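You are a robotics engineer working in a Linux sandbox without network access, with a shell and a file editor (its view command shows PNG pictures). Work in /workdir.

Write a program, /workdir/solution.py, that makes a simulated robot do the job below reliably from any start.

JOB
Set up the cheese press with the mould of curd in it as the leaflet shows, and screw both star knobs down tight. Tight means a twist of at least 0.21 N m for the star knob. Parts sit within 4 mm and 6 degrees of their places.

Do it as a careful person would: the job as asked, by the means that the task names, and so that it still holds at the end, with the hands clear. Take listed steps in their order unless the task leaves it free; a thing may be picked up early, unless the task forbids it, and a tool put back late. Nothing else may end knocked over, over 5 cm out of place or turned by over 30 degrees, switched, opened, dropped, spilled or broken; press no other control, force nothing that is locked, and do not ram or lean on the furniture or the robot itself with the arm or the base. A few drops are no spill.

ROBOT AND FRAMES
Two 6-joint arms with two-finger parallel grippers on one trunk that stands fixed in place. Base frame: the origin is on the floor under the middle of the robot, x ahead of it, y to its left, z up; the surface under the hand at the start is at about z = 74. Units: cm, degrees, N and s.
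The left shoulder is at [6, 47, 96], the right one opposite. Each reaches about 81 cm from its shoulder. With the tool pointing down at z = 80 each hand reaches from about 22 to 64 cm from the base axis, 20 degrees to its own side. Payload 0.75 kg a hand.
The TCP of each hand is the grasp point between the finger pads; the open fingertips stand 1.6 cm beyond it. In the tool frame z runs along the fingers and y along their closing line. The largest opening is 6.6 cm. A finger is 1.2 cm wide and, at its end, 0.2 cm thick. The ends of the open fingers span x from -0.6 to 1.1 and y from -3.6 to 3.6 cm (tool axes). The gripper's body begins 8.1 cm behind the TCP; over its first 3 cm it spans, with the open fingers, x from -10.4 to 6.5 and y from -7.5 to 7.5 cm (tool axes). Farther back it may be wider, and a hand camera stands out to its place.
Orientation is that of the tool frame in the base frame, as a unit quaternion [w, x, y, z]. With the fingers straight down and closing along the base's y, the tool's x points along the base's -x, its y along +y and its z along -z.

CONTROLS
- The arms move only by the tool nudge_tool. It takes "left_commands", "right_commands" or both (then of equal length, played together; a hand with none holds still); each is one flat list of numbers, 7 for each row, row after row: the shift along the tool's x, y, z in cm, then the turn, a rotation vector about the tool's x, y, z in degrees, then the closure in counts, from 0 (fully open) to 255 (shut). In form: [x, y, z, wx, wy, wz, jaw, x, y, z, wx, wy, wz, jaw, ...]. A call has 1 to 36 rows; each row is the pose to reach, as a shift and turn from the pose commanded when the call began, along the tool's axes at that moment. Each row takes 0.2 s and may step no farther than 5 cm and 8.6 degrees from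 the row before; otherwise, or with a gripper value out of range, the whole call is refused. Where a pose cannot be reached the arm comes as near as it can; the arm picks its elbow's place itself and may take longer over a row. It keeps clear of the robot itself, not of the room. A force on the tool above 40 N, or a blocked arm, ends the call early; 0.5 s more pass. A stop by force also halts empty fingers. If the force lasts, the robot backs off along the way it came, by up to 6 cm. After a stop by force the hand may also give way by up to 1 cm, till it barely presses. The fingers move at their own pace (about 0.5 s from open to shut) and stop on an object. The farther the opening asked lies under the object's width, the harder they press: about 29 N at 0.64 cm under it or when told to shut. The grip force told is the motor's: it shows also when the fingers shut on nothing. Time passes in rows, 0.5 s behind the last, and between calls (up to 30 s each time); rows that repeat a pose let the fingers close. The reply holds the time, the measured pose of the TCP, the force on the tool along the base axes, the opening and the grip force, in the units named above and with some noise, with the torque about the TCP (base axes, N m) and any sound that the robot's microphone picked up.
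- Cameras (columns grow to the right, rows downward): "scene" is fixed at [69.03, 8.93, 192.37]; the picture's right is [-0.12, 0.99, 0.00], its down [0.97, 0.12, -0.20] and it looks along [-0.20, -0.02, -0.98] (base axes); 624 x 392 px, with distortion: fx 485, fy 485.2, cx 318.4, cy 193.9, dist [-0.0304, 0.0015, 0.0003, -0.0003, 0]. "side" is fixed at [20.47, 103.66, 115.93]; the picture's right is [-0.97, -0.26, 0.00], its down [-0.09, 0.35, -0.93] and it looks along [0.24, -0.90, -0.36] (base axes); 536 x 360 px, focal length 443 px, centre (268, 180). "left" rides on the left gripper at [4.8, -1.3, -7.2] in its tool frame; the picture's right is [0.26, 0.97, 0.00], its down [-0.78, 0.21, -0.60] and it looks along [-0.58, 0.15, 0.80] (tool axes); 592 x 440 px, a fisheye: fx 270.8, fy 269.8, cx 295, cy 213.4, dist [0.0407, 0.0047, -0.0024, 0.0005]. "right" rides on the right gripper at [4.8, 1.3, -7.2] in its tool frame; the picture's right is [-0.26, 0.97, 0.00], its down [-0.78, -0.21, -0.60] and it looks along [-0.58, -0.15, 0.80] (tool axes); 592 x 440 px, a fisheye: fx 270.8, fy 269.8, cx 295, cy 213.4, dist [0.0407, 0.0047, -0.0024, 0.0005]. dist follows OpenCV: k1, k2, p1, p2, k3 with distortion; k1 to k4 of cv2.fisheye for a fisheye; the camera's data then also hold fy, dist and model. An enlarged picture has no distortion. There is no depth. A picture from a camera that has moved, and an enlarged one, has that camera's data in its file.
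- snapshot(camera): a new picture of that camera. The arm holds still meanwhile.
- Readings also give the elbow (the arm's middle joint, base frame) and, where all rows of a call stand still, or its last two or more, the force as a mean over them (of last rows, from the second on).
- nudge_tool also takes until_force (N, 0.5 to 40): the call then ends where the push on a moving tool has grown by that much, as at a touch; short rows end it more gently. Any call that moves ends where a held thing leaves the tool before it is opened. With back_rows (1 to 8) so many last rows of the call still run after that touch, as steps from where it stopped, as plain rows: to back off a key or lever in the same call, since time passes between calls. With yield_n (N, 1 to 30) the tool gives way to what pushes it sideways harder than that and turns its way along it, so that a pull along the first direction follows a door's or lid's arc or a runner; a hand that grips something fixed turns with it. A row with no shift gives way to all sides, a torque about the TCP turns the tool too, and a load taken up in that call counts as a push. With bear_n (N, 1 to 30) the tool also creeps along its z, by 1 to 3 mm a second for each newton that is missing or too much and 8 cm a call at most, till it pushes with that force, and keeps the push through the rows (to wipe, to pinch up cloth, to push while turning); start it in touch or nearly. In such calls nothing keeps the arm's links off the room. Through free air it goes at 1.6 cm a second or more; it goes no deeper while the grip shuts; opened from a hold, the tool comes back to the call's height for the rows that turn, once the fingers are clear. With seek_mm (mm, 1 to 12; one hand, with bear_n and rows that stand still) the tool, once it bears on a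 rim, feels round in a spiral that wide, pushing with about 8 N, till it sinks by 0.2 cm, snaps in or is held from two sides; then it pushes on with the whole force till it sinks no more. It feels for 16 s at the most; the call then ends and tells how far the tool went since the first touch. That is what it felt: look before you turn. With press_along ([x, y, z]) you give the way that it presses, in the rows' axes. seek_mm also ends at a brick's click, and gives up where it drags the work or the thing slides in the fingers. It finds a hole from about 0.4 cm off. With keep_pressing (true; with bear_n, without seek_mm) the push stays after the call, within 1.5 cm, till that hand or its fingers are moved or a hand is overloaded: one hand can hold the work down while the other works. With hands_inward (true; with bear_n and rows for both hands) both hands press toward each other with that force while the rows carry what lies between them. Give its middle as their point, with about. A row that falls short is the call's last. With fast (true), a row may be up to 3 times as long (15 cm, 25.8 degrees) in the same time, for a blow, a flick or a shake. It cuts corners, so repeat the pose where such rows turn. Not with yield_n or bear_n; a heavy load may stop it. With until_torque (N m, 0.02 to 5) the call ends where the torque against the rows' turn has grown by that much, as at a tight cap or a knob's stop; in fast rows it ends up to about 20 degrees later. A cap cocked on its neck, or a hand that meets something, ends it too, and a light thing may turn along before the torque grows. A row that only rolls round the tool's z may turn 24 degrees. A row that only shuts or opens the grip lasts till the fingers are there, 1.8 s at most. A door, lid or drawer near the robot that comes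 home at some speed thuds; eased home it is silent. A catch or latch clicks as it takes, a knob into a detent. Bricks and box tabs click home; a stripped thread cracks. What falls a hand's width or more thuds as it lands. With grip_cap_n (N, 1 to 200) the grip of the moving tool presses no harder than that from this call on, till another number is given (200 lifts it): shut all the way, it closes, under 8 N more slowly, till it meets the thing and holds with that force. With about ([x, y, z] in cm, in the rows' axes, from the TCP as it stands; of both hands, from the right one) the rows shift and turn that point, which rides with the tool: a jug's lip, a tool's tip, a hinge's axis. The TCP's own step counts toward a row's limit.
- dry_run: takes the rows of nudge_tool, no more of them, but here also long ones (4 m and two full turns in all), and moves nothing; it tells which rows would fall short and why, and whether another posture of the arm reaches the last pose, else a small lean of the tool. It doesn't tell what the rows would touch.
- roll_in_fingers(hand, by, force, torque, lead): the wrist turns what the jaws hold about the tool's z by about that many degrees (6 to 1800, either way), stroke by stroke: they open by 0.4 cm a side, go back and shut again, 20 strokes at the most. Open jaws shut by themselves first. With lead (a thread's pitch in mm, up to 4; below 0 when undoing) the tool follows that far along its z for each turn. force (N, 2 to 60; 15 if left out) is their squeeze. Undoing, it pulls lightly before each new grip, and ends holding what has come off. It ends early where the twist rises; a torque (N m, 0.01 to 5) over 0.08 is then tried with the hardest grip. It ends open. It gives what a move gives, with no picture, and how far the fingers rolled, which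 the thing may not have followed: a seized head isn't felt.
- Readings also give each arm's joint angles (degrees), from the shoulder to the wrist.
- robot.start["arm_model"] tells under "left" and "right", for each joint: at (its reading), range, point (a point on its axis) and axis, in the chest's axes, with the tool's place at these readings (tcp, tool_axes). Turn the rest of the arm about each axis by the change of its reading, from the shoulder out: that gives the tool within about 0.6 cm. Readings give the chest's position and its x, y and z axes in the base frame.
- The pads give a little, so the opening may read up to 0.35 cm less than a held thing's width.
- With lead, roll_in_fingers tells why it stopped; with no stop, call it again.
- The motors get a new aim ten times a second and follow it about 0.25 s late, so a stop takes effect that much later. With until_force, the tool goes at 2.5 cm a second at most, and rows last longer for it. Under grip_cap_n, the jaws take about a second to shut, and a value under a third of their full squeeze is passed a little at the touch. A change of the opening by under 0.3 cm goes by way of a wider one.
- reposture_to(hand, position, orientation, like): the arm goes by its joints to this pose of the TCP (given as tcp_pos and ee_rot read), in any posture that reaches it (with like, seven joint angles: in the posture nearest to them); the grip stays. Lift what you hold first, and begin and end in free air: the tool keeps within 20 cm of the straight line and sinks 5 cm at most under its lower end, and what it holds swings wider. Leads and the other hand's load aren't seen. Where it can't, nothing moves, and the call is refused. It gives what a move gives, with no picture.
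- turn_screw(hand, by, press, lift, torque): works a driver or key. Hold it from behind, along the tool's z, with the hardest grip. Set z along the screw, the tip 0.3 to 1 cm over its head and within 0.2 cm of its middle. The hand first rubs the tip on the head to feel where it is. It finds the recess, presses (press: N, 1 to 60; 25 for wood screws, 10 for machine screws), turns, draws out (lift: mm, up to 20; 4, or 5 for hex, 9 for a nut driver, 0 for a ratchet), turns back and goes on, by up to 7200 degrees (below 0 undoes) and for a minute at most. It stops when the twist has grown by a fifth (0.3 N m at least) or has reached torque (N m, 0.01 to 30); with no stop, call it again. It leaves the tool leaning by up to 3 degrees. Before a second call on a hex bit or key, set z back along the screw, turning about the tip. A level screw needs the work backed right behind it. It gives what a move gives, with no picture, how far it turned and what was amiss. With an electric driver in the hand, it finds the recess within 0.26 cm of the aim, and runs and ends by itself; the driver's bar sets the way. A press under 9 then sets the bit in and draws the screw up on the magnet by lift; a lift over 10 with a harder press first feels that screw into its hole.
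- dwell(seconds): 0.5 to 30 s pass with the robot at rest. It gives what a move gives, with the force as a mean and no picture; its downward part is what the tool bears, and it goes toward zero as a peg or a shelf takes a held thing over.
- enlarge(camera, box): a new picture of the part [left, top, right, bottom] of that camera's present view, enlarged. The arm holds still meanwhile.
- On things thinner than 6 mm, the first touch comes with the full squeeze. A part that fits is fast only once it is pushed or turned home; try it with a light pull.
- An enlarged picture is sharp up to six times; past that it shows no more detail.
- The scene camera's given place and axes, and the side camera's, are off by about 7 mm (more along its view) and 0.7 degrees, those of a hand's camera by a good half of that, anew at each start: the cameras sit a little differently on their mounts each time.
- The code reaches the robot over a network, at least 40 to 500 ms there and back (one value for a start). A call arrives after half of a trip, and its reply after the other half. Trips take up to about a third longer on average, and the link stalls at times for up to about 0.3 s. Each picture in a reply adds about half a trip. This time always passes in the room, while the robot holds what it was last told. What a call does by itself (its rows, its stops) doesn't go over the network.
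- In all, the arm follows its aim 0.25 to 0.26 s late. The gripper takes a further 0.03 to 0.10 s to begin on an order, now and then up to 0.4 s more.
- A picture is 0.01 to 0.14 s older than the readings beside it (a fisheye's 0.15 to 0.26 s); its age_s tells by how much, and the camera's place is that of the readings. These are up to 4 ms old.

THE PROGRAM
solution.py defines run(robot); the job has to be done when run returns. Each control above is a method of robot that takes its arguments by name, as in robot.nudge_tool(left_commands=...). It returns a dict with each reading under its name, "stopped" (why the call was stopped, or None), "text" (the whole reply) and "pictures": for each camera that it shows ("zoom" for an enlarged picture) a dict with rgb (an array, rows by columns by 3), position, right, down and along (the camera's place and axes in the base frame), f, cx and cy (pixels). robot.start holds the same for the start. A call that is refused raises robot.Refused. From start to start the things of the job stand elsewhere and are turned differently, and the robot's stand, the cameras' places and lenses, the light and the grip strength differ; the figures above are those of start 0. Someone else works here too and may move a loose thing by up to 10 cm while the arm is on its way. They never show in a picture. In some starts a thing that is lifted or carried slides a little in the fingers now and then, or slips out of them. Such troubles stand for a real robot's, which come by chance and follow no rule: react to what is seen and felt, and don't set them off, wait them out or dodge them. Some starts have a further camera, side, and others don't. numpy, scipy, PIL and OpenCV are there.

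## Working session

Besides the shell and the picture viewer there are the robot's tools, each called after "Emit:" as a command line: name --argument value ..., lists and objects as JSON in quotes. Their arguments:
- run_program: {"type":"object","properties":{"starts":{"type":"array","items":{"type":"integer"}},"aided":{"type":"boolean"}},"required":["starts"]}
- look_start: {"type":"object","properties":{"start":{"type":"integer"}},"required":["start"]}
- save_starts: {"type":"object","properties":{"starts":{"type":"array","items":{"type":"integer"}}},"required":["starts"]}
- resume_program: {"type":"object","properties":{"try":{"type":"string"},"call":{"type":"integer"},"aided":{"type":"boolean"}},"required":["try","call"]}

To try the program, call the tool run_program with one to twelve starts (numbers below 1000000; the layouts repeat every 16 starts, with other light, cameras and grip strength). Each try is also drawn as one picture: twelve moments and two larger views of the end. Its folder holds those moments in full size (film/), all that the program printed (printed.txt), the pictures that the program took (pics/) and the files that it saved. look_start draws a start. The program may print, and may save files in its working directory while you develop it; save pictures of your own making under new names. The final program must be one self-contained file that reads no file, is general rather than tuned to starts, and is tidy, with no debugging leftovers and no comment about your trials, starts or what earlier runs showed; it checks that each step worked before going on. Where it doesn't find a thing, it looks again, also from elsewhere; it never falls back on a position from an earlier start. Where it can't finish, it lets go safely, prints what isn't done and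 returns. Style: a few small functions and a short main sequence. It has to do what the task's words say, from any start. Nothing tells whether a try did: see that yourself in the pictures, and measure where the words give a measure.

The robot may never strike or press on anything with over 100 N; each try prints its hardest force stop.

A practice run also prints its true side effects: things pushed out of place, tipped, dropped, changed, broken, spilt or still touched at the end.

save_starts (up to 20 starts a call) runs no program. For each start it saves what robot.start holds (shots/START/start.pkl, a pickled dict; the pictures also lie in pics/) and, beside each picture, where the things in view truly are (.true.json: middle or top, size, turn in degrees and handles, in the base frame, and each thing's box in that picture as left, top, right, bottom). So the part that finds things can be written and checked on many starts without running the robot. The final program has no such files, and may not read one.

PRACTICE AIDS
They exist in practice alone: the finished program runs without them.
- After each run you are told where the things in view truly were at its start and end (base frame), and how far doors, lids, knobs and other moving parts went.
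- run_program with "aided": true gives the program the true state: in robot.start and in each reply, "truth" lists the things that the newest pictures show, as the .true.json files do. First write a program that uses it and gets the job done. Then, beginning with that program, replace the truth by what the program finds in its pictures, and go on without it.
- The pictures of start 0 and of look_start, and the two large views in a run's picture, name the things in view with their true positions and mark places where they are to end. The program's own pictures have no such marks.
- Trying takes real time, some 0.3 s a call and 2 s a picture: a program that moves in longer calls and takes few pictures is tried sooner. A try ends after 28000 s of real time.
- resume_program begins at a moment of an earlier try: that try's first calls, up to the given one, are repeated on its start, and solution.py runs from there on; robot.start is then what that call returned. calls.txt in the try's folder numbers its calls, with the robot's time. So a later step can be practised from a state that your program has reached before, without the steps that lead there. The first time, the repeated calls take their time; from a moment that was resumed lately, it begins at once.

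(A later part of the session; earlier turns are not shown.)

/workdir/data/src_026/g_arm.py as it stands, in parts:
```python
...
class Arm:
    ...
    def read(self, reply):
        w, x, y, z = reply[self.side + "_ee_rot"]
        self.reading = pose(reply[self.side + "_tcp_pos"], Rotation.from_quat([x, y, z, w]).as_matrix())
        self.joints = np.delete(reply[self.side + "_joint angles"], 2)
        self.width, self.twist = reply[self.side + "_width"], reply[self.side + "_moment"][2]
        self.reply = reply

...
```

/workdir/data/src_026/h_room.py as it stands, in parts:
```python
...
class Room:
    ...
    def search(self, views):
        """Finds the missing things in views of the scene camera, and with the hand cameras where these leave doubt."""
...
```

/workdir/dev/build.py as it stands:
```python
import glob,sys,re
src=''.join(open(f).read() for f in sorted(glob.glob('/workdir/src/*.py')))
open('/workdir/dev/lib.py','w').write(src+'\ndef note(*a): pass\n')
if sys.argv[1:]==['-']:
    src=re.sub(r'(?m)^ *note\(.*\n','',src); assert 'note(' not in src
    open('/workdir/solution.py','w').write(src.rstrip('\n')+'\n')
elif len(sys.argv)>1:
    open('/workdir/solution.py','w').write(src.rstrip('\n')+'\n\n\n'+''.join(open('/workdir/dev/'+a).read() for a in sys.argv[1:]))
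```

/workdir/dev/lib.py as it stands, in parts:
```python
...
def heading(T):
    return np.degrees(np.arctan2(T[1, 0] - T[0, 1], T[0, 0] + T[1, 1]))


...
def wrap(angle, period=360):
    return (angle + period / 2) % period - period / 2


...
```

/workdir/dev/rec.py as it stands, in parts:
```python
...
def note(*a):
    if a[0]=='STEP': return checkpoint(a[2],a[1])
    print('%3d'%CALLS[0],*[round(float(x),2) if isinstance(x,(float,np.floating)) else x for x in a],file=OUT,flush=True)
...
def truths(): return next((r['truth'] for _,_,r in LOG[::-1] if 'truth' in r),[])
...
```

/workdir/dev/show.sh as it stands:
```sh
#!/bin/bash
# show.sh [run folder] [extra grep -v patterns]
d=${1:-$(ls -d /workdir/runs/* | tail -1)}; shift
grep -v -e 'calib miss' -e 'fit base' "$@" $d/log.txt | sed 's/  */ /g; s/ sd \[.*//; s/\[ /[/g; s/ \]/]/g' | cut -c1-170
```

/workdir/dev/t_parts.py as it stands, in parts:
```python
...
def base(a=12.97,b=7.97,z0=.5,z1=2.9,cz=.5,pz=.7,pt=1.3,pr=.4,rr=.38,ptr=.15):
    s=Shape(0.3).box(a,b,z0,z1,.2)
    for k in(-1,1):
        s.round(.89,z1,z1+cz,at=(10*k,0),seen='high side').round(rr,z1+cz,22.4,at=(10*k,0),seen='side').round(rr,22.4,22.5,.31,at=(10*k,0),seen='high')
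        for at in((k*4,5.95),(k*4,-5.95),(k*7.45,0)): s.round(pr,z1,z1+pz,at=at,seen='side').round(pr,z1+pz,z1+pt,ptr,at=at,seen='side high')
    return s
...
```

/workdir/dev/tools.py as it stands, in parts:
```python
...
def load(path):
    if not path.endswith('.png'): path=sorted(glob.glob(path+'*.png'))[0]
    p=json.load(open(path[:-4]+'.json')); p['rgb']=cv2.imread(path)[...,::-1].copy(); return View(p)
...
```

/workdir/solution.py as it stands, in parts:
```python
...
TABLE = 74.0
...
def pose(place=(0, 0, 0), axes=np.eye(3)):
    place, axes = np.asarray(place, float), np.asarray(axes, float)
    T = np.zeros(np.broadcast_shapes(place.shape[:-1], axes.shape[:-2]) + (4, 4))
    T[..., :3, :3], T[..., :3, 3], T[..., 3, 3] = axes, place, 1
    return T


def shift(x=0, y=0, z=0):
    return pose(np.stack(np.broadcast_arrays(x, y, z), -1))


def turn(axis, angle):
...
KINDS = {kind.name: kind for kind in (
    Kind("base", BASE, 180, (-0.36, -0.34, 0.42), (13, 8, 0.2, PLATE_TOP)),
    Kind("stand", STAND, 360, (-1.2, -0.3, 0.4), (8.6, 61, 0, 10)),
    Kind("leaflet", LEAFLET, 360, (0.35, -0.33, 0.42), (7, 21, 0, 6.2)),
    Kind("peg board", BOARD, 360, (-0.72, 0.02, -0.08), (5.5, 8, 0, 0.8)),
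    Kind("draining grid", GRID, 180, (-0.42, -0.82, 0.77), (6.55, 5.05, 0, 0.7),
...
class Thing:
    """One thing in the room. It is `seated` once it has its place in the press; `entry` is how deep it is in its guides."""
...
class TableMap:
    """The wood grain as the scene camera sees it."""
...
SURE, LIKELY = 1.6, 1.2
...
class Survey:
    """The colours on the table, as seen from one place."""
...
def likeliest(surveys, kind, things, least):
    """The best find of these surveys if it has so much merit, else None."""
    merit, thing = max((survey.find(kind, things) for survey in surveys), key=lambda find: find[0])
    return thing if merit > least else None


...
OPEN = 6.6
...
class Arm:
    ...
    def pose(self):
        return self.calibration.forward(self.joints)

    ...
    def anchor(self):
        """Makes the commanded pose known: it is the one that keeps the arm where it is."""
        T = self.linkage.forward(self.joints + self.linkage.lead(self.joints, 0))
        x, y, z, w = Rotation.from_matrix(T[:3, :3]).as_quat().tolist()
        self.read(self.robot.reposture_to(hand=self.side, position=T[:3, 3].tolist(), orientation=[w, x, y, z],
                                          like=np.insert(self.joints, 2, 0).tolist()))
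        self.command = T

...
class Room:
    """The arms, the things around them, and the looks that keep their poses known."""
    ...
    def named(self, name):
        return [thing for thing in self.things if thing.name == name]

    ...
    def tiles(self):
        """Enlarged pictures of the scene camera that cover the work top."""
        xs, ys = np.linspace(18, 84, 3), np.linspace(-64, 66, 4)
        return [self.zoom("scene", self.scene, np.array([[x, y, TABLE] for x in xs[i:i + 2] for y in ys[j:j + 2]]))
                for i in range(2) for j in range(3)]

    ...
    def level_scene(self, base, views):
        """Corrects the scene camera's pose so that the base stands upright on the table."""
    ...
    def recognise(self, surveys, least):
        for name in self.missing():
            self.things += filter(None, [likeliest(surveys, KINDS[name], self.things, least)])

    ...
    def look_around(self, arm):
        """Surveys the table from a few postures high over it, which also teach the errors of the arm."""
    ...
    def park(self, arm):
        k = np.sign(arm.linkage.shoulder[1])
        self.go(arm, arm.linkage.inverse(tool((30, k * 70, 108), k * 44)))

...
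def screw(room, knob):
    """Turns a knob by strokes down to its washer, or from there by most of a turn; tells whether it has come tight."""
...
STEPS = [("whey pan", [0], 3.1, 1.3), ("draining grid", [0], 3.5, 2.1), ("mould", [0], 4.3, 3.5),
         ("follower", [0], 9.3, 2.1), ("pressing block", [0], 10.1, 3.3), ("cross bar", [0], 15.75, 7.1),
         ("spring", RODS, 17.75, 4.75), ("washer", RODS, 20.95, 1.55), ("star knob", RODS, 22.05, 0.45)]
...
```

View /workdir/runs/026_start55/film.png

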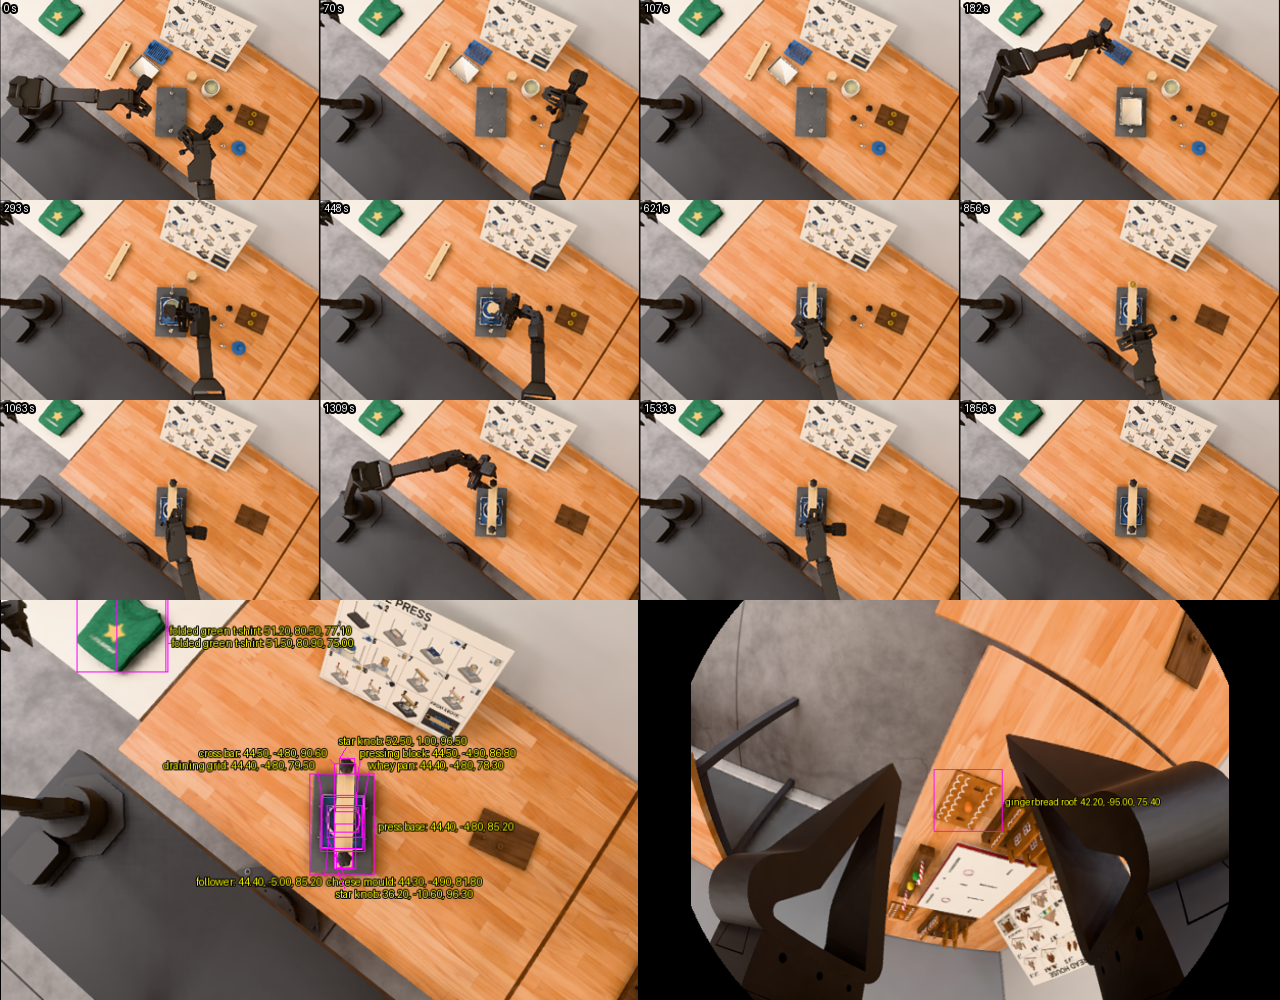

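```bash
cd /workdir; dev/show.sh runs/022_start33 | grep -E "PROBE|STROKE|STOPPED|CHECKPOINT" | tail -62 | cut -c1-130
```

```text
525 STROKE right 40.0 32 60.07 21.86 3.14 0.1 62.1 [-0. 0.05 -0.08]
529 STROKE right 40.0 32 59.92 21.84 3.13 0.11 62.5 [-0.19 0.05 -0.1]
533 STROKE right 40.0 32 59.65 21.82 3.13 0.09 62.5 [-0.12 0.01 -0.09]
537 STROKE right 40.0 32 60.51 21.8 3.11 0.06 62.7 [-0.01 0.07 0.04]
541 STROKE right 40.0 32 59.53 21.78 3.1 0.08 62.8 [-0.16 0.08 -0.07]
545 STROKE right 40.0 32 60.33 21.76 3.06 0.09 62.4 [-0.1 0.07 -0.06]
549 STROKE right 40.0 32 59.58 21.74 3.1 0.09 62.7 [-0.15 0.07 -0.16]
553 STROKE right 40.0 32 60.37 21.72 3.07 0.07 62.7 [-0.17 0.08 -0.08]
557 STROKE right 40.0 32 60.04 21.7 3.08 0.08 62.6 [-0.14 0.06 -0.17]
561 STROKE right 40.0 32 60.05 21.68 3.09 0.08 62.8 [-0.14 0.07 -0.09]
565 STROKE right 40.0 32 60.06 21.65 3.11 0.06 62.7 [-0.08 0.04 -0.05]
569 STROKE right 40.0 32 60.36 21.63 3.08 0.09 62.4 [-0.18 0.08 -0.02]
573 STROKE right 40.0 32 59.47 21.61 3.09 0.06 62.4 [-0.2 0.09 -0.13]
577 STROKE right 40.0 32 59.7 21.59 3.09 0.07 63.3 [-0.18 0.1 -0.13]
581 STROKE right 40.0 32 60.08 21.57 3.07 0.06 62.9 [-0.14 0.04 -0.05]
585 STROKE right 40.0 32 60.1 21.55 3.09 0.06 62.8 [-0.12 0.06 -0.09]
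589 STROKE right 40.0 32 60.15 21.53 3.11 0.1 62.8 [-0.24 0.09 -0.16]
593 STROKE right 40.0 32 59.74 21.51 3.08 0.08 62.8 [-0.15 0.11 -0.11]
604 STROKE right 0.0 92 139.89 22.25 3.17 0.05 70.0 [-0.01 0.16 0.02]
608 STROKE right 0.0 92 180.21 22.21 3.19 0.04 70.1 [-0.05 0.19 0.11]
612 STROKE right 0.0 92 179.8 22.14 3.17 0.07 70.1 [-0. 0.11 0.05]
616 STROKE right 0.0 92 179.99 22.08 3.12 0.02 70.7 [-0.04 0.26 0.13]
620 STROKE right 0.0 92 179.8 22.02 3.1 0.05 70.2 [0.02 0.2 0.14]
624 STROKE right 0.0 92 180.21 21.96 3.08 0.09 70.5 [-0.01 0.23 0.15]
628 STROKE right 0.0 92 179.9 21.89 3.08 0.05 70.6 [0.01 0.12 0.14]
632 STROKE right 0.0 92 180.01 21.83 3.11 0.07 70.9 [0.01 0.19 0.15]
636 STROKE right 0.0 92 180.18 21.77 3.1 0.02 71.2 [-0.01 0.17 0.16]
640 STROKE right 0.0 92 180.22 21.71 3.08 0.04 71.0 [-0.04 0.13 0.25]
651 STROKE right 40.0 32 43.33 21.55 3.17 0.05 63.5 [-0.04 0.06 -0.01]
655 STROKE right 40.0 32 60.53 21.53 3.2 0.04 62.7 [-0.06 0.05 -0.03]
659 STROKE right 40.0 32 59.89 21.51 3.2 0.06 62.6 [-0.2 0.01 -0.06]
663 STROKE right 40.0 32 59.68 21.49 3.18 0.08 63.1 [-0.17 0.01 -0.14]
667 STROKE right 40.0 32 60.3 21.47 3.16 0.11 63.2 [-0. -0. -0.07]
671 STROKE right 40.0 32 59.94 21.45 3.15 0.08 63.2 [-0.04 -0.02 -0.12]
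683 STROKE right 0.0 92 163.45 21.62 3.16 0.04 71.0 [-0.05 0.06 0.25]
688 STROKE right 0.0 92 179.71 21.57 3.18 0.11 71.2 [0.01 0.08 0.29]
693 STOPPED nudge_tool stopped in row 18 (right hand): the torque grew by the amount asked; the commanded pose is now the measured
695 PROBE 17.66 18.93 0.24 3.12 [-0.3, -0.3, -4.4]
696 PROBE 16.16 16.43 0.48 3.14 [0.5, 1.1, 0.0]
696 STROKE right 0.0 92 72.28 21.5 3.14 0.48 68.4 [-0.03 0.05 0.18]
715 STROKE right 40.0 32 57.91 21.4 3.19 0.13 63.1 [-0.18 0.06 -0.47]
719 STROKE right 40.0 32 59.78 21.38 3.21 0.11 63.7 [-0.07 0.05 -0.02]
723 STROKE right 40.0 32 59.82 21.36 3.1 0.34 63.4 [-0.13 0.09 0.]
727 STOPPED nudge_tool stopped in row 3 (right hand): the torque grew by the amount asked; the commanded pose is now the measured 
729 PROBE 67.93 68.43 0.62 3.09 [3.4, 0.6, 6.5]
729 STROKE right 40.0 32 6.16 21.34 3.09 0.62 64.6 [-0.14 0.08 0.06]
740 STOPPED nudge_tool stopped in row 3 (right hand): the torque grew by the amount asked; the commanded pose is now the measured 
742 PROBE 66.38 67.89 0.18 3.15 [0.9, -0.2, -2.1]
743 PROBE 64.48 65.39 0.33 3.17 [-2.4, -5.1, -5.5]
744 PROBE 61.98 62.89 0.28 3.15 [-2.1, -4.5, -4.4]
745 PROBE 58.68 60.39 0.18 3.1 [-2.4, -4.5, -4.4]
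746 PROBE 56.48 57.89 0.23 3.07 [-2.6, -3.1, -6.1]
747 PROBE 54.38 55.39 0.33 3.06 [-2.4, -4.0, -6.4]
748 PROBE 52.4 52.89 0.51 3.07 [-1.4, -3.4, -6.2]
748 STROKE right 0.0 92 17.1 21.47 3.07 0.51 67.3 [-0.01 0.02 -0.13]
761 STROKE right 40.0 32 14.38 21.41 3.1 0.4 62.8 [-0.09 0.09 -0.07]
765 STOPPED nudge_tool stopped in row 3 (right hand): the torque grew by the amount asked; the commanded pose is now the measured 
767 PROBE 67.38 68.05 0.58 3.11 [4.8, 1.1, 5.7]
767 STROKE right 40.0 32 6.41 21.41 3.11 0.58 64.8 [-0.05 0.13 0.13]
778 STOPPED nudge_tool stopped in row 6 (right hand): the torque grew by the amount asked; the commanded pose is now the measured 
780 PROBE 50.32 50.66 0.49 3.13 [1.9, 1.4, 0.8]
780 STROKE right 0.0 92 19.1 21.51 3.13 0.49 67.6 [0.03 -0.01 -0.02]
```

```bash
cd /workdir; cat > dev/t_bias.py <<'E'
import re,sys,glob,numpy as np
from collections import defaultdict
np.set_printoptions(precision=2,suppress=True)
D=defaultdict(list)
for d in sys.argv[1:]:
    try: L=open(d+'/log.txt').read().splitlines()
    except: continue
    for l in L:
        m=re.search(r'PLAN (.*?) \[.*\] (left|right) lean ([\d.]+).* to \[(.*)\]',l)
        if m: name,side,lean,to=m[1],m[2],float(m[3]),np.array(m[4].split(),float)
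        m=re.search(r'LOWER True \[(.*)\] elbow (\S+) F (\S+)',l)
        if m and to[2]>76:
            v=np.array(m[1].split(),float); u=to[:2]-[6,47 if side=='left' else -47]; u/=np.linalg.norm(u)
            D[name].append([v[:2]@u,v[:2]@[-u[1],u[0]]*(1 if side=='left' else -1),v[2],np.linalg.norm(v[:2]),float(m[3]),lean])
for k,v in D.items():
    v=np.array(v); print('%-15s'%k,len(v),'mean',v.mean(0),'sd',v.std(0)[:3],'max',v[:,3].max())
E
python3 dev/t_bias.py runs/02[125]*; grep -h TRUTH runs/025_start0/log.txt | head -5 | cut -c1-400
```

```text
whey pan        27 mean [ 0.02  0.07  0.01  0.12 12.47  4.07] sd [0.08 0.09 0.15] max 0.3
draining grid   26 mean [ 0.17  0.    0.14  0.2   6.64 37.88] sd [0.09 0.08 0.07] max 0.3190611226708764
mould           26 mean [ 0.1   0.01 -0.    0.14 11.82  2.31] sd [0.07 0.08 0.07] max 0.27730849247724093
follower        25 mean [ 0.17 -0.    0.07  0.18 11.5  18.8 ] sd [0.07 0.06 0.05] max 0.2920616373302047
pressing block  26 mean [ 0.15  0.01 -0.01  0.16  7.76 29.81] sd [0.09 0.06 0.09] max 0.33241540277189324
cross bar       30 mean [ 0.09  0.03 -0.    0.13 11.43  8.17] sd [0.07 0.09 0.13] max 0.30413812651491096
spring          51 mean [ 0.12  0.02 -0.41  0.14  9.58 23.43] sd [0.07 0.09 0.37] max 0.45354161881794264
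washer          46 mean [ 0.05 -0.   -0.22  0.1   4.39 22.07] sd [0.06 0.07 0.27] max 0.2420743687382041
star knob       53 mean [ 0.01  0.    0.06  0.09  7.48 31.13] sd [0.09 0.07 0.18] max 0.33541019662496846
 62 TRUTH [('block', [34.5, 2.8, 76.4], 60.0, 90)]
 90 TRUTH [('knob', [25.8, -17.4, 75.4], 141.0, 57)]
146 TRUTH [('base', [51.7, 9.1, 85.2], -95.0, 0), ('pan', [51.6, 9.2, 78.3], -95.0, 0)]
179 TRUTH [('base', [51.7, 9.1, 85.2], -95.0, 0), ('pan', [51.7, 9.1, 78.3], -95.0, 0), ('grid', [51.8, 8.9, 79.6], -95.0, 0)]
209 TRUTH [('mould', [30.7, -5.3, 77.6], 70.0, 0)]
```

```bash
cd /workdir/dev; cat > t_tight.py <<'E'
import sys,pickle,re,numpy as np
from lib import heading,wrap
for d in sys.argv[1:]:
    LOG,FITS=pickle.load(open(d+'/log.pkl','rb'))
    L=open(d+'/log.txt').read().splitlines()
    start=max(int(l.split()[0]) for l in L if 'CHECKPOINT' in l)
    fits=[(int(l.split()[0]),float(l.split()[5])) for l in L if ' fit star knob' in l]
    F=[f for f in FITS if f[1]=='star knob']
    by={}
    for f,(c,m) in zip(F,fits):
        if f[0]>start: by.setdefault(f[0],[]).append((m,f[3]))
    calls=sorted(by); out={}
    for c,e in zip(calls,calls[1:]+[9999]):
        m,T=max(by[c],key=lambda x:x[0])
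        S=[l.split() for l in L if ' STROKE ' in l and c<int(l.split()[0])<e]
        if not S: continue
        key=next((k for k in out if np.hypot(k[0]-T[0,3],k[1]-T[1,3])<3),(T[0,3],T[1,3]))
        out.setdefault(key,[]).append((heading(T),sum(float(s[5]) for s in S),float(S[-1][8]),float(S[-1][3])))
    for k,v in out.items():
        s=' | '.join('hand %4.0f tw %.2f knob %s'%(a[1],a[2],'%4.0f'%(a[1]+wrap(a[0]-b[0]-a[1],60)) if b else '   ?') for a,b in list(zip(v,v[1:]+[None]))[-4:])
        print(d[-2:],'lean %2.0f'%v[0][3],s)
E
python3 t_tight.py ../runs/022*
```

```text
32 lean 45 hand 1614 tw 0.12 knob 1619 | hand  355 tw 0.10 knob  358 | hand  236 tw 0.55 knob  219 | hand   14 tw 0.48 knob    ?
32 lean 20 hand 1660 tw 0.10 knob 1664 | hand  356 tw 0.09 knob  358 | hand  169 tw 0.46 knob  164 | hand   77 tw 0.67 knob    ?
33 lean 40 hand 1610 tw 0.08 knob 1627 | hand  344 tw 0.08 knob  345 | hand  184 tw 0.62 knob  164 | hand   21 tw 0.58 knob    ?
33 lean  0 hand 1760 tw 0.04 knob 1777 | hand  415 tw 0.48 knob  422 | hand   17 tw 0.51 knob    0 | hand   19 tw 0.49 knob    ?
34 lean 15 hand 1621 tw 0.00 knob 1637 | hand  359 tw 0.08 knob  360 | hand  240 tw 0.47 knob  237 | hand   81 tw 0.66 knob    ?
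34 lean 50 hand 1592 tw 0.12 knob 1607 | hand  406 tw 0.14 knob  409 | hand  181 tw 0.54 knob  164 | hand   18 tw 0.69 knob    ?
35 lean 25 hand 1618 tw 0.09 knob 1633 | hand  345 tw 0.09 knob  348 | hand  191 tw 0.54 knob  173 | hand   17 tw 0.51 knob    ?
35 lean  0 hand 1752 tw 0.01 knob 1760 | hand  351 tw 0.10 knob  352 | hand  140 tw 0.54 knob  123 | hand   17 tw 0.56 knob    ?
36 lean  0 hand 1620 tw 0.07 knob 1631 | hand  349 tw 0.04 knob  349 | hand  265 tw 0.49 knob  250 | hand   15 tw 0.50 knob    ?
36 lean 25 hand 1590 tw 0.11 knob 1604 | hand  345 tw 0.10 knob  346 | hand  181 tw 0.50 knob  163 | hand   19 tw 0.61 knob    ?
37 lean 35 hand 1630 tw 0.06 knob 1646 | hand  344 tw 0.10 knob  346 | hand  189 tw 0.52 knob  167 | hand   17 tw 0.47 knob    ?
37 lean  0 hand 1600 tw 0.09 knob 1619 | hand  499 tw 0.47 knob  477 | hand   18 tw 0.60 knob   -0 | hand   19 tw 0.57 knob    ?
39 lean  0 hand 1595 tw 0.03 knob 1600 | hand  355 tw 0.07 knob  356 | hand  282 tw 0.59 knob  283 | hand   18 tw 0.81 knob    ?
39 lean 45 hand 1596 tw 0.08 knob 1610 | hand  345 tw 0.12 knob  348 | hand  182 tw 0.80 knob  163 | hand   14 tw 0.50 knob    ?
40 lean  5 hand 1619 tw 0.05 knob 1617 | hand  362 tw 0.05 knob  361 | hand  317 tw 0.57 knob  296 | hand   20 tw 0.65 knob    ?
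40 lean 15 hand 1604 tw 0.04 knob 1621 | hand  343 tw 0.13 knob  346 | hand  184 tw 0.49 knob  169 | hand   22 tw 0.58 knob    ?
41 lean  0 hand 1746 tw 0.07 knob 1747 | hand  443 tw 0.11 knob  444 | hand  179 tw 0.59 knob  163 | hand    5 tw 0.52 knob    ?
41 lean  5 hand 1701 tw 0.07 knob 1698 | hand  363 tw 0.15 knob  362 | hand   42 tw 0.47 knob   37 | hand    5 tw 0.52 knob    ?
43 lean  0 hand 1659 tw 0.04 knob 1646 | hand  313 tw 0.02 knob  313 | hand  263 tw 0.46 knob  258 | hand  115 tw 0.68 knob    ?
43 lean 35 hand 1628 tw 0.04 knob 1643 | hand  345 tw 0.12 knob  348 | hand  181 tw 0.55 knob  164 | hand   20 tw 0.65 knob    ?
46 lean 45 hand 1608 tw 0.10 knob 1619 | hand  350 tw 0.16 knob  349 | hand  181 tw 0.65 knob  163 | hand   15 tw 0.51 knob    ?
46 lean 20 hand 1639 tw 0.06 knob 1649 | hand  530 tw 0.18 knob  535 | hand   80 tw 0.62 knob   63 | hand   21 tw 0.60 knob    ?
47 lean 30 hand 1636 tw 0.11 knob 1642 | hand  339 tw 0.11 knob  346 | hand  179 tw 0.51 knob  165 | hand   14 tw 0.46 knob    ?
47 lean  0 hand 1757 tw 0.08 knob 1749 | hand  368 tw 0.14 knob  367 | hand  118 tw 0.54 knob  102 | hand   16 tw 0.56 knob    ?
```

```bash
cd /workdir; for s in 43 32 34; do echo == $s; dev/show.sh runs/022_start$s | grep -E "PROBE|STROKE|STOPPED|CHECKPOINT" | sed 's/STOPPED.*/STOPPED/' | tail -32 | cut -c1-100; done
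```

```text
== 43
687 STROKE left 0.0 92 179.99 21.51 3.15 0.02 80.7 [-0.06 0.1 0.12]
698 STROKE left 35.0 32 45.76 21.48 3.14 0.06 54.7 [0.09 0.02 0.24]
702 STROKE left 35.0 32 59.63 21.47 3.13 0.11 54.6 [0.04 0.06 0.03]
706 STROKE left 35.0 32 59.66 21.45 3.16 0.11 55.2 [0.03 0.05 -0.01]
710 STROKE left 35.0 32 59.97 21.43 3.17 0.13 55.1 [0.02 0.04 -0.07]
714 STROKE left 35.0 32 60.38 21.41 3.15 0.09 54.9 [0.04 0. 0.16]
718 STROKE left 35.0 32 60.04 21.38 3.16 0.12 55.0 [0.03 -0. 0.08]
730 STROKE left 0.0 92 180.05 21.44 3.13 0.12 80.6 [0.01 0.15 0.23]
734 STOPPED
736 PROBE 6.78 6.53 0.19 3.13 [1.2, -2.3, 0.3]
737 PROBE 5.28 4.03 0.46 3.13 [1.0, -1.7, -0.1]
737 STROKE left 0.0 92 82.95 21.37 3.13 0.46 80.4 [-0.17 0.04 0.11]
754 STROKE left 35.0 32 57.25 21.38 3.14 0.15 54.8 [0.07 0.03 -0.4]
758 STROKE left 35.0 32 60.19 21.36 3.15 0.22 54.6 [0.05 0.09 0.02]
762 STROKE left 35.0 32 59.8 21.34 3.1 0.38 55.0 [0.08 0.04 0.09]
766 STOPPED
768 PROBE -20.43 -18.74 0.55 3.09 [4.1, -4.4, 4.8]
768 STROKE left 35.0 32 3.95 21.32 3.09 0.55 61.5 [0.05 -0.07 0.05]
779 STOPPED
781 PROBE -41.38 -41.65 0.19 3.13 [0.9, -1.8, -0.1]
782 PROBE -43.38 -44.15 0.35 3.13 [2.7, -3.1, 0.8]
783 PROBE -44.48 -46.65 0.68 3.14 [0.8, -1.0, -0.7]
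783 STROKE left 0.0 92 115.04 21.34 3.14 0.68 79.9 [-0.23 0.24 0.03]
794 STOPPED
796 PROBE -66.23 -65.6 0.26 3.13 [-2.4, 0.5, -7.1]
797 PROBE -68.75 -68.13 0.33 3.13 [-3.6, 1.1, -7.5]
798 PROBE -71.94 -70.65 0.14 3.11 [-5.0, 2.2, -7.5]
799 PROBE -73.94 -73.17 0.23 3.12 [-4.2, 1.8, -7.2]
799 STROKE left 35.0 32 10.87 21.32 3.12 0.23 56.8 [0.23 -0.16 -0.]
803 STOPPED
805 PROBE -22.76 -21.62 0.65 3.08 [3.6, -3.8, 6.4]
805 STROKE left 35.0 32 9.09 21.31 3.08 0.65 61.7 [-0.14 0.17 0.03]
== 32
700 STROKE right 45.0 32 55.37 21.48 3.16 0.13 56.8 [0.01 -0.1 0.1]
704 STROKE right 45.0 32 59.6 21.46 3.16 0.08 57.1 [0.08 -0.05 -0.15]
708 STROKE right 45.0 32 60.28 21.44 3.16 0.16 57.3 [0.01 -0.06 -0.14]
712 STROKE right 45.0 32 60.12 21.42 3.15 0.11 56.6 [0. -0.13 -0.07]
716 STROKE right 45.0 32 59.85 21.4 3.15 0.12 57.2 [-0.07 -0.02 -0.01]
720 STROKE right 45.0 32 59.95 21.38 3.15 0.1 57.0 [-0.04 -0.08 0.]
732 STROKE left 20.0 62 115.97 21.49 3.19 0.11 57.8 [-0.06 -0.19 0.08]
736 STROKE left 20.0 62 120.69 21.45 3.18 0.1 57.4 [-0.05 -0.15 0.1]
740 STROKE left 20.0 62 119.83 21.41 3.15 0.09 57.9 [-0.02 -0.09 0.11]
758 STROKE right 45.0 32 57.41 21.39 3.12 0.2 56.8 [0.07 -0.09 0.21]
762 STROKE right 45.0 32 59.37 21.37 3.16 0.21 57.1 [0.04 -0.03 -0.18]
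767 STROKE right 45.0 32 60.68 21.34 3.16 0.21 56.9 [-0.03 -0.04 0.09]
771 STOPPED
773 PROBE 14.86 13.54 0.55 3.07 [0.6, -3.7, -7.0]
773 STROKE right 45.0 32 58.37 21.32 3.07 0.55 57.6 [0.11 0.03 -0.02]
787 STROKE left 20.0 62 118.71 21.36 3.15 0.17 56.7 [-0.01 0.01 0.17]
791 STOPPED
793 PROBE -19.98 -25.81 0.4 3.16 [-1.6, 0.5, -2.0]
794 PROBE -22.09 -28.3 0.46 3.15 [-3.3, 0.5, -0.1]
794 STROKE left 20.0 62 50.36 21.32 3.15 0.46 72.0 [-0.03 0.06 0.09]
809 STOPPED
811 PROBE 27.68 27.65 0.29 3.15 [5.3, 1.9, -5.9]
812 PROBE 25.75 25.14 0.34 3.14 [2.3, -0.6, -6.9]
813 PROBE 22.79 22.63 0.27 3.11 [0.3, -1.7, -5.7]
814 PROBE 20.62 20.11 0.26 3.11 [-0.8, -3.5, -6.0]
815 PROBE 18.26 17.6 0.48 3.11 [-1.9, -5.8, -3.7]
815 STROKE right 45.0 32 13.77 21.37 3.11 0.48 60.2 [0.43 0.06 0.25]
831 STROKE left 20.0 62 72.97 21.31 3.1 0.47 57.8 [-0.02 -0.29 0.23]
835 STOPPED
837 PROBE 27.27 22.23 0.45 3.08 [4.1, -4.3, 6.6]
838 PROBE 25.93 19.73 0.67 3.09 [4.2, -4.3, 5.6]
838 STROKE left 20.0 62 4.15 21.28 3.09 0.67 61.7 [-0.19 -0. 0.18]
== 34
871 STOPPED
873 PROBE 73.22 75.55 0.16 3.18 [6.1, 1.9, 7.0]
874 PROBE 71.23 73.07 0.15 3.18 [5.9, 1.7, 6.2]
875 PROBE 68.46 70.58 0.21 3.18 [5.4, 2.1, 6.1]
876 PROBE 65.67 68.1 0.15 3.18 [6.2, 2.2, 6.6]
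877 PROBE 63.12 65.62 0.13 3.18 [7.8, 3.0, 6.0]
878 PROBE 60.49 63.13 0.15 3.18 [8.2, 3.4, 5.6]
879 PROBE 57.86 60.64 0.2 3.18 [8.6, 2.7, 5.9]
880 PROBE 55.56 58.16 0.17 3.18 [7.3, 2.6, 5.9]
881 PROBE 52.93 55.67 0.14 3.18 [5.5, 1.5, 5.9]
882 PROBE 50.63 53.18 0.12 3.18 [2.1, -0.4, 3.2]
883 PROBE 47.82 50.69 0.18 3.18 [6.8, 2.9, 6.0]
884 PROBE 45.36 48.2 0.17 3.18 [7.2, 3.6, 7.0]
885 PROBE 43.88 45.7 0.39 3.18 [6.6, 3.1, 5.9]
886 PROBE 42.13 43.21 0.47 3.18 [2.3, -0.1, 3.5]
886 STROKE right 20.0 62 46.13 21.33 3.18 0.47 70.1 [0.01 0.12 0.14]
903 STROKE left 50.0 32 56.67 21.43 3.16 0.17 59.3 [0.04 0.04 -0.21]
907 STROKE left 50.0 32 60.29 21.41 3.18 0.22 58.9 [0.05 0.19 0.07]
911 STROKE left 50.0 32 59.86 21.39 3.1 0.39 58.8 [0.04 0. 0.12]
915 STOPPED
917 PROBE -20.37 -18.92 0.54 3.08 [0.2, -2.9, 4.2]
917 STROKE left 50.0 32 3.74 21.37 3.08 0.54 64.7 [-0.07 -0.01 0.14]
929 STROKE right 20.0 62 75.48 21.35 3.08 0.51 55.6 [0.31 -0.13 0.11]
933 STOPPED
935 PROBE 85.96 87.8 0.25 3.11 [5.8, 1.8, 7.2]
936 PROBE 84.8 85.33 0.66 3.12 [6.7, 3.1, 5.7]
936 STROKE right 20.0 62 5.2 21.32 3.12 0.66 59.5 [-0.01 -0.16 0.27]
955 STROKE left 50.0 32 12.49 21.27 3.08 0.35 59.6 [0.09 -0.05 -0.11]
959 STOPPED
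961 PROBE -19.52 -17.66 0.23 3.08 [2.1, -4.3, 3.7]
962 PROBE -21.59 -20.16 0.69 3.09 [2.7, -6.9, 3.0]
962 STROKE left 50.0 32 5.82 21.26 3.09 0.69 66.4 [0.12 0.07 -0.18]
```

Emit:
save_starts --starts '[55,63]'

```text
shots/55: start.pkl, pics/000_scene.true.json, pics/000_right.true.json, pics/000_left.true.json, pics/000_side.true.json
shots/63: start.pkl, pics/000_scene.true.json, pics/000_right.true.json, pics/000_left.true.json, pics/000_side.true.json
```

```bash
cd /workdir; cat dev/x_fall.py | head -40; cat > dev/x_tight.py <<'E'
def knob_truth(tag):
    note('KNOBS',tag,[(t['centre'],t['yaw'],t['tilt']) for t in truths() if t['name'] in('star knob','cross bar')])
def main(robot):
    start=dict(pickle.load(open('/workdir/shots/55/start.pkl','rb')))
    pics={}
    for cam in('left','right','scene'):
        r=robot.snapshot(camera=cam); pics[cam]=r['pictures'][cam]
    T={t['name']:t for t in r['truth']}; knob_truth('start')
    start.update({k:v for k,v in r.items() if k!='pictures'}); start['pictures']=pics; robot.start=start
    room=Room(robot)
    for arm in room.arms: arm.jaw=255*(1-arm.width/OPEN); arm.anchor()
    views=room.tiles(); b=T['press base']
    room.level_scene(Thing(KINDS['base'],shift(*b['centre'][:2],TABLE)@turn('z',b['yaw'])),views)
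    room.map=TableMap(views)
    for name,places,height,entry in STEPS:
        for x in places:
            t=Thing(KINDS[name],room.base.pose@shift(x,0,21.35 if name=='star knob' else height)); t.seated=True; room.things.append(t)
    room.recognise([Survey(views)],SURE) if 0 else None
    for name in('leaflet','peg board'): room.things+=filter(None,[likeliest([Survey(views)],KINDS[name],room.things,LIKELY)])
    for arm in room.arms: room.look_around(arm)
    for n in range(3):
        for knob in room.named('star knob'):
            try: note('SCREW',screw(room,knob))
            except Trouble as e: note('TROUBLE',e)
            robot.snapshot(camera='left'); knob_truth(n); robot.snapshot(camera='right'); knob_truth(n)
        for arm in room.arms: room.park(arm)
        robot.snapshot(camera='scene'); knob_truth('scene %d'%n)
E
python3 dev/build.py rec.py x_tight.py; python3 -c "import ast;ast.parse(open('solution.py').read())"; tail -2 runs/026_start63/calls.txt
```

```text
_explore=Room.explore
def explore(room):
    _explore(room); rnd=np.random.default_rng(int(abs(room.base.pose[0,3])*1000))
    for name in ('pressing block','star knob','washer'):
        thing=min(room.named(name),key=lambda t:cheapest(takings(room,t)).cost); plan=None
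        try:
            if name=='washer':
                plan=cheapest(takings(room,thing)); plan.origin=plan.seat; arm=plan.arm; sight(room,plan); pick(room,plan)
                arm.move(shift(*rnd.normal(size=2)*.25,rnd.uniform(2.5,4)-plan.origin.rise)@arm.pose,.5)
                arm.open_to(plan.thick+.3); arm.load=None; thing.pose=plan.origin.pose; arm.open_to(opening(plan.thick)); arm.move(shift(z=4)@arm.pose,.5); continue
            spots=sorted(free_spots(room,Thing(KINDS['mould'],thing.pose)),key=lambda s:norm(s.pose[:2,3]-thing.pose[:2,3])+rnd.uniform(0,10))
            for spot in spots[:30]:
                if spot.pose[0,3]>60: continue
                seat=Seat(shift(z=.2)@list(lying(thing.kind,spot.pose))[rnd.integers(12)])
                plan=cheapest(visits(room,thing,seat),takings(room,thing))
                if plan.cost<np.inf: break
            if plan.cost==np.inf: continue
            sight(room,plan); pick(room,plan); put(room,plan.arm,plan.seat); thing.pose=plan.seat.pose
        except (Trouble,room.robot.Refused) as e:
            note('TROUBLE in set-up',e); empty_hands(room); room.survey()
    room.survey(); note('FALLEN true',[(t['name'],t['centre'],t['tilt']) for t in truths() if t.get('tilt',0)>3],'seen',[(t.name,t.middle[:3,3],round(slant(t.pose))) for t in room.things if t.fallen])
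    return True
Room.explore=explore
def tighten(room): return True
1003 1967.0 s nudge_tool
1004 1971.8 s nudge_tool
```

Emit:
resume_program --try "026_start55" --call 978 --aided true

```text
start 55: the program ran to its end; ended at 2009 s after 78 calls; force stops 0; side effects: none; picture: runs/028_start55/film.png
truly, at the start (base frame, cm): press base middle [44.3, -4.8, 85.2], turned -145.0 degrees; whey pan middle [54.2, 21.2, 75.2], turned -94.0 degrees; draining grid middle [67.0, 21.4, 76.1], turned -88.0 degrees; cheese mould middle [66.6, -13.9, 77.6], turned 113.0 degrees; follower middle [50.7, -44.0, 76.0], turned 95.0 degrees; pressing block middle [66.1, -2.3, 76.8], turned -5.0 degrees; cross bar middle [49.5, 36.0, 75.0], turned -169.0 degrees; spring middle [46.4, -36.6, 75.6], turned 79.0 degrees; brass washer middle [69.8, -40.3, 76.0], turned -78.0 degrees; spring middle [55.0, -30.2, 75.6], turned -176.0 degrees; brass washer middle [64.9, -41.4, 76.0], turned -78.0 degrees; star knob middle [55.3, -24.6, 75.1], turned -155.0 degrees; star knob middle [64.6, -28.2, 75.1], turned 77.0 degrees
truly, at the end (base frame, cm): press base middle [44.4, -4.8, 85.2], turned -145.0 degrees; whey pan middle [44.4, -4.8, 78.3], turned -145.0 degrees; draining grid middle [44.4, -4.8, 79.5], turned -144.0 degrees; cheese mould middle [44.3, -4.9, 81.8], turned 178.0 degrees; follower middle [44.4, -5.0, 85.2], turned 153.0 degrees; pressing block middle [44.5, -4.9, 86.8], turned 65.0 degrees; cross bar middle [44.5, -4.8, 90.6], turned -145.0 degrees; spring middle [36.3, -10.6, 93.1], turned 114.0 degrees; brass washer middle [52.6, 0.9, 95.1], turned -66.0 degrees; spring middle [52.6, 0.9, 93.2], turned 178.0 degrees; brass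 washer middle [36.2, -10.6, 94.9], turned -36.0 degrees; star knob middle [52.5, 1.0, 96.5], turned -129.0 degrees; star knob middle [36.2, -10.6, 96.3], turned 167.0 degrees; folded green t-shirt middle [51.2, 80.5, 77.1], turned -89.0 degrees; folded green t-shirt middle [51.5, 80.9, 75.0], turned -91.0 degrees; gingerbread roof middle [42.2, -95.0, 75.4], turned -90.0 degrees
```

```bash
cd /workdir; dev/show.sh runs/028_start55 | tail -40 | cut -c1-200; python3 dev/mont.py 2>&1 | tail -1; cat dev/mont.py; ls runs/028_start55/pics | tail -12
```

```text
 48 KNOBS scene 0 [([44.5, -4.8, 90.6], -145.0, 0), ([52.5, 1.0, 96.5], -129.0, 0), ([36.2, -10.6, 96.3], 167.0, 0)]
 49 jaw 4.7 -> 4.65
 52 locate failed True
 52 fit star knob match 0.0 n 0 moved [0. 0. 0. 0. 0. 0.]
 52 fit star knob match 0.0 n 0 moved [0. 0. 0. 0. 0. 0.]
 52 fit star knob match 0.0 n 0 moved [0. 0. 0. 0. 0. 0.]
 52 fit star knob match 0.0 n 0 moved [0. 0. 0. 0. 0. 0.]
 52 TROUBLE the star knob is not seen where it should be
 53 KNOBS 1 [([44.5, -4.8, 90.6], -145.0, 0), ([52.5, 1.0, 96.5], -129.0, 0), ([36.2, -10.6, 96.3], 167.0, 0)]
 54 KNOBS 1 [([44.5, -4.8, 90.6], -145.0, 0), ([52.5, 1.0, 96.5], -129.0, 0), ([36.2, -10.6, 96.3], 167.0, 0)]
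 55 jaw 4.7 -> 4.66
 59 locate failed True
 59 fit star knob match 0.0 n 0 moved [0. 0. 0. 0. 0. 0.]
 59 fit star knob match 0.0 n 0 moved [0. 0. 0. 0. 0. 0.]
 59 fit star knob match 0.0 n 0 moved [0. 0. 0. 0. 0. 0.]
 59 fit star knob match 0.0 n 0 moved [0. 0. 0. 0. 0. 0.]
 59 TROUBLE the star knob is not seen where it should be
 60 KNOBS 1 [([44.5, -4.8, 90.6], -145.0, 0), ([52.5, 1.0, 96.5], -129.0, 0), ([36.2, -10.6, 96.3], 167.0, 0)]
 61 KNOBS 1 [([44.5, -4.8, 90.6], -145.0, 0), ([52.5, 1.0, 96.5], -129.0, 0), ([36.2, -10.6, 96.3], 167.0, 0)]
 63 KNOBS scene 1 [([44.5, -4.8, 90.6], -145.0, 0), ([52.5, 1.0, 96.5], -129.0, 0), ([36.2, -10.6, 96.3], 167.0, 0)]
 64 jaw 4.7 -> 4.65
 67 locate failed True
 67 fit star knob match 0.0 n 0 moved [0. 0. 0. 0. 0. 0.]
 67 fit star knob match 0.0 n 0 moved [0. 0. 0. 0. 0. 0.]
 67 fit star knob match 0.0 n 0 moved [0. 0. 0. 0. 0. 0.]
 67 fit star knob match 0.0 n 0 moved [0. 0. 0. 0. 0. 0.]
 67 TROUBLE the star knob is not seen where it should be
 68 KNOBS 2 [([44.5, -4.8, 90.6], -145.0, 0), ([52.5, 1.0, 96.5], -129.0, 0), ([36.2, -10.6, 96.3], 167.0, 0)]
 69 KNOBS 2 [([44.5, -4.8, 90.6], -145.0, 0), ([52.5, 1.0, 96.5], -129.0, 0), ([36.2, -10.6, 96.3], 167.0, 0)]
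 70 jaw 4.7 -> 4.66
 74 locate failed True
 74 fit star knob match 0.0 n 0 moved [0. 0. 0. 0. 0. 0.]
 74 fit star knob match 0.0 n 0 moved [0. 0. 0. 0. 0. 0.]
 74 fit star knob match 0.0 n 0 moved [0. 0. 0. 0. 0. 0.]
 74 fit star knob match 0.0 n 0 moved [0. 0. 0. 0. 0. 0.]
 74 TROUBLE the star knob is not seen where it should be
 75 KNOBS 2 [([44.5, -4.8, 90.6], -145.0, 0), ([52.5, 1.0, 96.5], -129.0, 0), ([36.2, -10.6, 96.3], 167.0, 0)]
 76 KNOBS 2 [([44.5, -4.8, 90.6], -145.0, 0), ([52.5, 1.0, 96.5], -129.0, 0), ([36.2, -10.6, 96.3], 167.0, 0)]
 78 KNOBS scene 2 [([44.5, -4.8, 90.6], -145.0, 0), ([52.5, 1.0, 96.5], -129.0, 0), ([36.2, -10.6, 96.3], 167.0, 0)]
 78 cpu 6.77 sim 2008.7
IndexError: list index out of range
import cv2, numpy as np, sys, glob
def mont(ims,cols,w=420,h=None,out='/tmp/a.png',labels=None):
    h=h or w; T=[]
    for k,im in enumerate(ims):
        if isinstance(im,str): im=cv2.imread(im)
        s=min(w/im.shape[1],h/im.shape[0]); im=cv2.resize(im,None,fx=s,fy=s,interpolation=cv2.INTER_AREA if s<1 else cv2.INTER_CUBIC)
        o=np.zeros((h,w,3),np.uint8); o[:im.shape[0],:im.shape[1]]=im[:h,:w]
        if labels: cv2.putText(o,str(labels[k]),(4,16),0,.55,(0,255,0),2)
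        T.append(o)
    while len(T)%cols: T.append(np.zeros((h,w,3),np.uint8))
    cv2.imwrite(out,np.vstack([np.hstack(T[i:i+cols]) for i in range(0,len(T),cols)]))
if __name__=='__main__':
    d=sys.argv[1]; cols=int(sys.argv[2]); w,h=map(int,sys.argv[3].split('x')); ns=sys.argv[4:]
    fs=[sorted(glob.glob(f'/workdir/{d if "/" in d else "runs/"+d}/pics/{int(n):03d}_*.png'))[0] for n in ns]
    mont(fs,cols,w,h,labels=ns)
1111_left.json
1111_left.png
1112_right.json
1112_right.png
1117_right.json
1117_right.png
1118_left.json
1118_left.png
1119_right.json
1119_right.png
1121_scene.json
1121_scene.png
```

```bash
cd /workdir; head -30 runs/028_start55/log.txt | cut -c1-220; ls runs/028_start55/pics | head -30 | tr '\n' ' '; cd dev; python3 - <<'E'
import pickle
LOG,F=pickle.load(open('../runs/028_start55/log.pkl','rb'))
for n,k,r in LOG[:6]:
    print(n,{a:b for a,b in k.items() if 'commands' not in a},list(r.keys())[:30]); print({c:p.get('position') for c,p in r['pictures'].items()},r.get('left_tcp_pos'),r.get('right_tcp_pos'))
E
```

```text
  3 KNOBS start [([44.5, -4.8, 90.6], -145.0, 0), ([52.5, 1.0, 96.5], -129.0, 0), ([36.2, -10.6, 96.3], 167.0, 0)]
  3   fit fingers match 0.0 n 0 moved [ 0. -0.  0.  0.  0. -0.] sd [0.3 0.3 0.3 0.  0.  0. ]
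  3   fit fingers match 0.0 n 0 moved [ 0.  0.  0.  0. -0.  0.] sd [0.3 0.3 0.3 0.  0.  0. ]
 12   fit base match 0.41 n 1594 moved [0.62 0.05 0.35 0.95 0.2  0.2 ] sd [0.02 0.03 0.14 0.14 0.27 0.13]
 16   locate failed True
 19   locate failed True
 22   locate failed True
 26   locate failed True
 29   locate failed True
 32   locate failed True
 34   jaw 4.7 -> 4.65
 37   locate failed True
 37   fit base match 0.0 n 0 moved [0. 0. 0. 0. 0. 0.] sd [0.43 0.43 0.43 0.85 0.85 0.85]
 37   calib miss [ 0. -0.  0. -0. -0.  0.] left [ 0. -0.  0. -0. -0.  0.] noise [0.44 0.88]
 37   fit star knob match 0.0 n 0 moved [0. 0. 0. 0. 0. 0.] sd [0.03 0.03 0.03 0.   0.   4.  ]
 37   fit star knob match 0.0 n 0 moved [0. 0. 0. 0. 0. 0.] sd [ 0.03  0.03  0.1   0.    0.   15.  ]
 37   fit star knob match 0.0 n 0 moved [0. 0. 0. 0. 0. 0.] sd [ 0.03  0.03  0.1   0.    0.   15.  ]
 37   fit star knob match 0.0 n 0 moved [0. 0. 0. 0. 0. 0.] sd [ 0.03  0.03  0.1   0.    0.   15.  ]
 37 TROUBLE the star knob is not seen where it should be
 38 KNOBS 0 [([44.5, -4.8, 90.6], -145.0, 0), ([52.5, 1.0, 96.5], -129.0, 0), ([36.2, -10.6, 96.3], 167.0, 0)]
 39 KNOBS 0 [([44.5, -4.8, 90.6], -145.0, 0), ([52.5, 1.0, 96.5], -129.0, 0), ([36.2, -10.6, 96.3], 167.0, 0)]
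 40   jaw 4.7 -> 4.66
 44   locate failed True
 44   fit base match 0.0 n 0 moved [0. 0. 0. 0. 0. 0.] sd [0.43 0.43 0.43 0.85 0.85 0.85]
 44   calib miss [ 0.  0.  0.  0. -0. -0.] left [ 0.  0.  0.  0. -0. -0.] noise [0.44 0.88]
 44   fit star knob match 0.0 n 0 moved [0. 0. 0. 0. 0. 0.] sd [0.03 0.03 0.03 0.   0.   4.  ]
 44   fit star knob match 0.0 n 0 moved [0. 0. 0. 0. 0. 0.] sd [ 0.03  0.03  0.1   0.    0.   15.  ]
 44   fit star knob match 0.0 n 0 moved [0. 0. 0. 0. 0. 0.] sd [ 0.03  0.03  0.1   0.    0.   15.  ]
 44   fit star knob match 0.0 n 0 moved [0. 0. 0. 0. 0. 0.] sd [ 0.03  0.03  0.1   0.    0.   15.  ]
 44 TROUBLE the star knob is not seen where it should be
1044_left.json 1044_left.png 1045_right.json 1045_right.png 1046_scene.json 1046_scene.png 1049_zoom.json 1049_zoom.png 1050_zoom.json 1050_zoom.png 1051_zoom.json 1051_zoom.png 1052_zoom.json 1052_zoom.png 1053_zoom.json 1053_zoom.png 1054_zoom.json 1054_zoom.png 1055_zoom.json 1055_zoom.png 1059_left.json 1059_left.png 1062_left.json 1062_left.png 1065_left.json 1065_left.png 1069_right.json 1069_right.png 1072_right.json 1072_right.png start {} ['stopped', 'text', 'time', 'left_tcp_pos', 'left_ee_rot', 'left_contact_force', 'left_moment', 'left_width', 'left_finger_force', 'left_joint angles', 'left_elbow', 'right_tcp_pos', 'right_ee_rot', 'right_contact_force', 'right_moment', 'right_width', 'right_finger_force', 'right_joint angles', 'right_elbow', "left joints allow a turn about the tool's z of", 'chest position', 'chest axes', 'truth', 'pictures']
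{} [29.79, 70.38, 107.79] [29.74, -69.94, 107.91]
snapshot {'camera': 'left'} ['stopped', 'text', 'taken', 'truth', 'wall', 'pictures']
{'left': array([ 27.22,  66.04, 114.85])} None None
snapshot {'camera': 'right'} ['stopped', 'text', 'taken', 'truth', 'wall', 'pictures']
{'right': array([ 27.1 , -65.69, 115.16])} None None
snapshot {'camera': 'scene'} ['stopped', 'text', 'taken', 'truth', 'wall', 'pictures']
{'scene': array([ 32.37, -10.64, 184.12])} None None
reposture_to {'hand': 'left', 'position': [34.65468604223393, 7.47580039614863, 97.73961570063318], 'orientation': [0.005743583732428178, 0.001844091103628943, 0.999962966562742, -0.0061380841433177295], 'like': [54.1, 27.5, 0.0, 69.1, -0.1, 84.1, 53.9]} ['stopped', 'text', 'time', 'left_tcp_pos', 'left_ee_rot', 'left_contact_force', 'left_moment', 'left_width', 'left_finger_force', 'left_joint angles', 'left_elbow', 'right_tcp_pos', 'right_ee_rot', 'right_contact_force', 'right_moment', 'right_width', 'right_finger_force', 'right_joint angles', 'right_elbow', 'chest position', 'chest axes', 'truth', 'wall', 'pictures']
{} [34.6, 7.87, 97.11] [29.73, -69.95, 107.91]
reposture_to {'hand': 'right', 'position': [36.52797317851432, -20.385913384391948, 102.36168834958087], 'orientation': [0.004283638233012521, -0.0008844738349982106, 0.9999841291089382, 0.0035510110901735064], 'like': [41.1, 9.6, 0.0, 86.4, 0.0, 84.7, 41.0]} ['stopped', 'text', 'time', 'left_tcp_pos', 'left_ee_rot', 'left_contact_force', 'left_moment', 'left_width', 'left_finger_force', 'left_joint angles', 'left_elbow', 'right_tcp_pos', 'right_ee_rot', 'right_contact_force', 'right_moment', 'right_width', 'right_finger_force', 'right_joint angles', 'right_elbow', 'chest position', 'chest axes', 'truth', 'wall', 'pictures']
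{} [34.61, 7.79, 97.15] [36.4, -20.75, 101.89]
```

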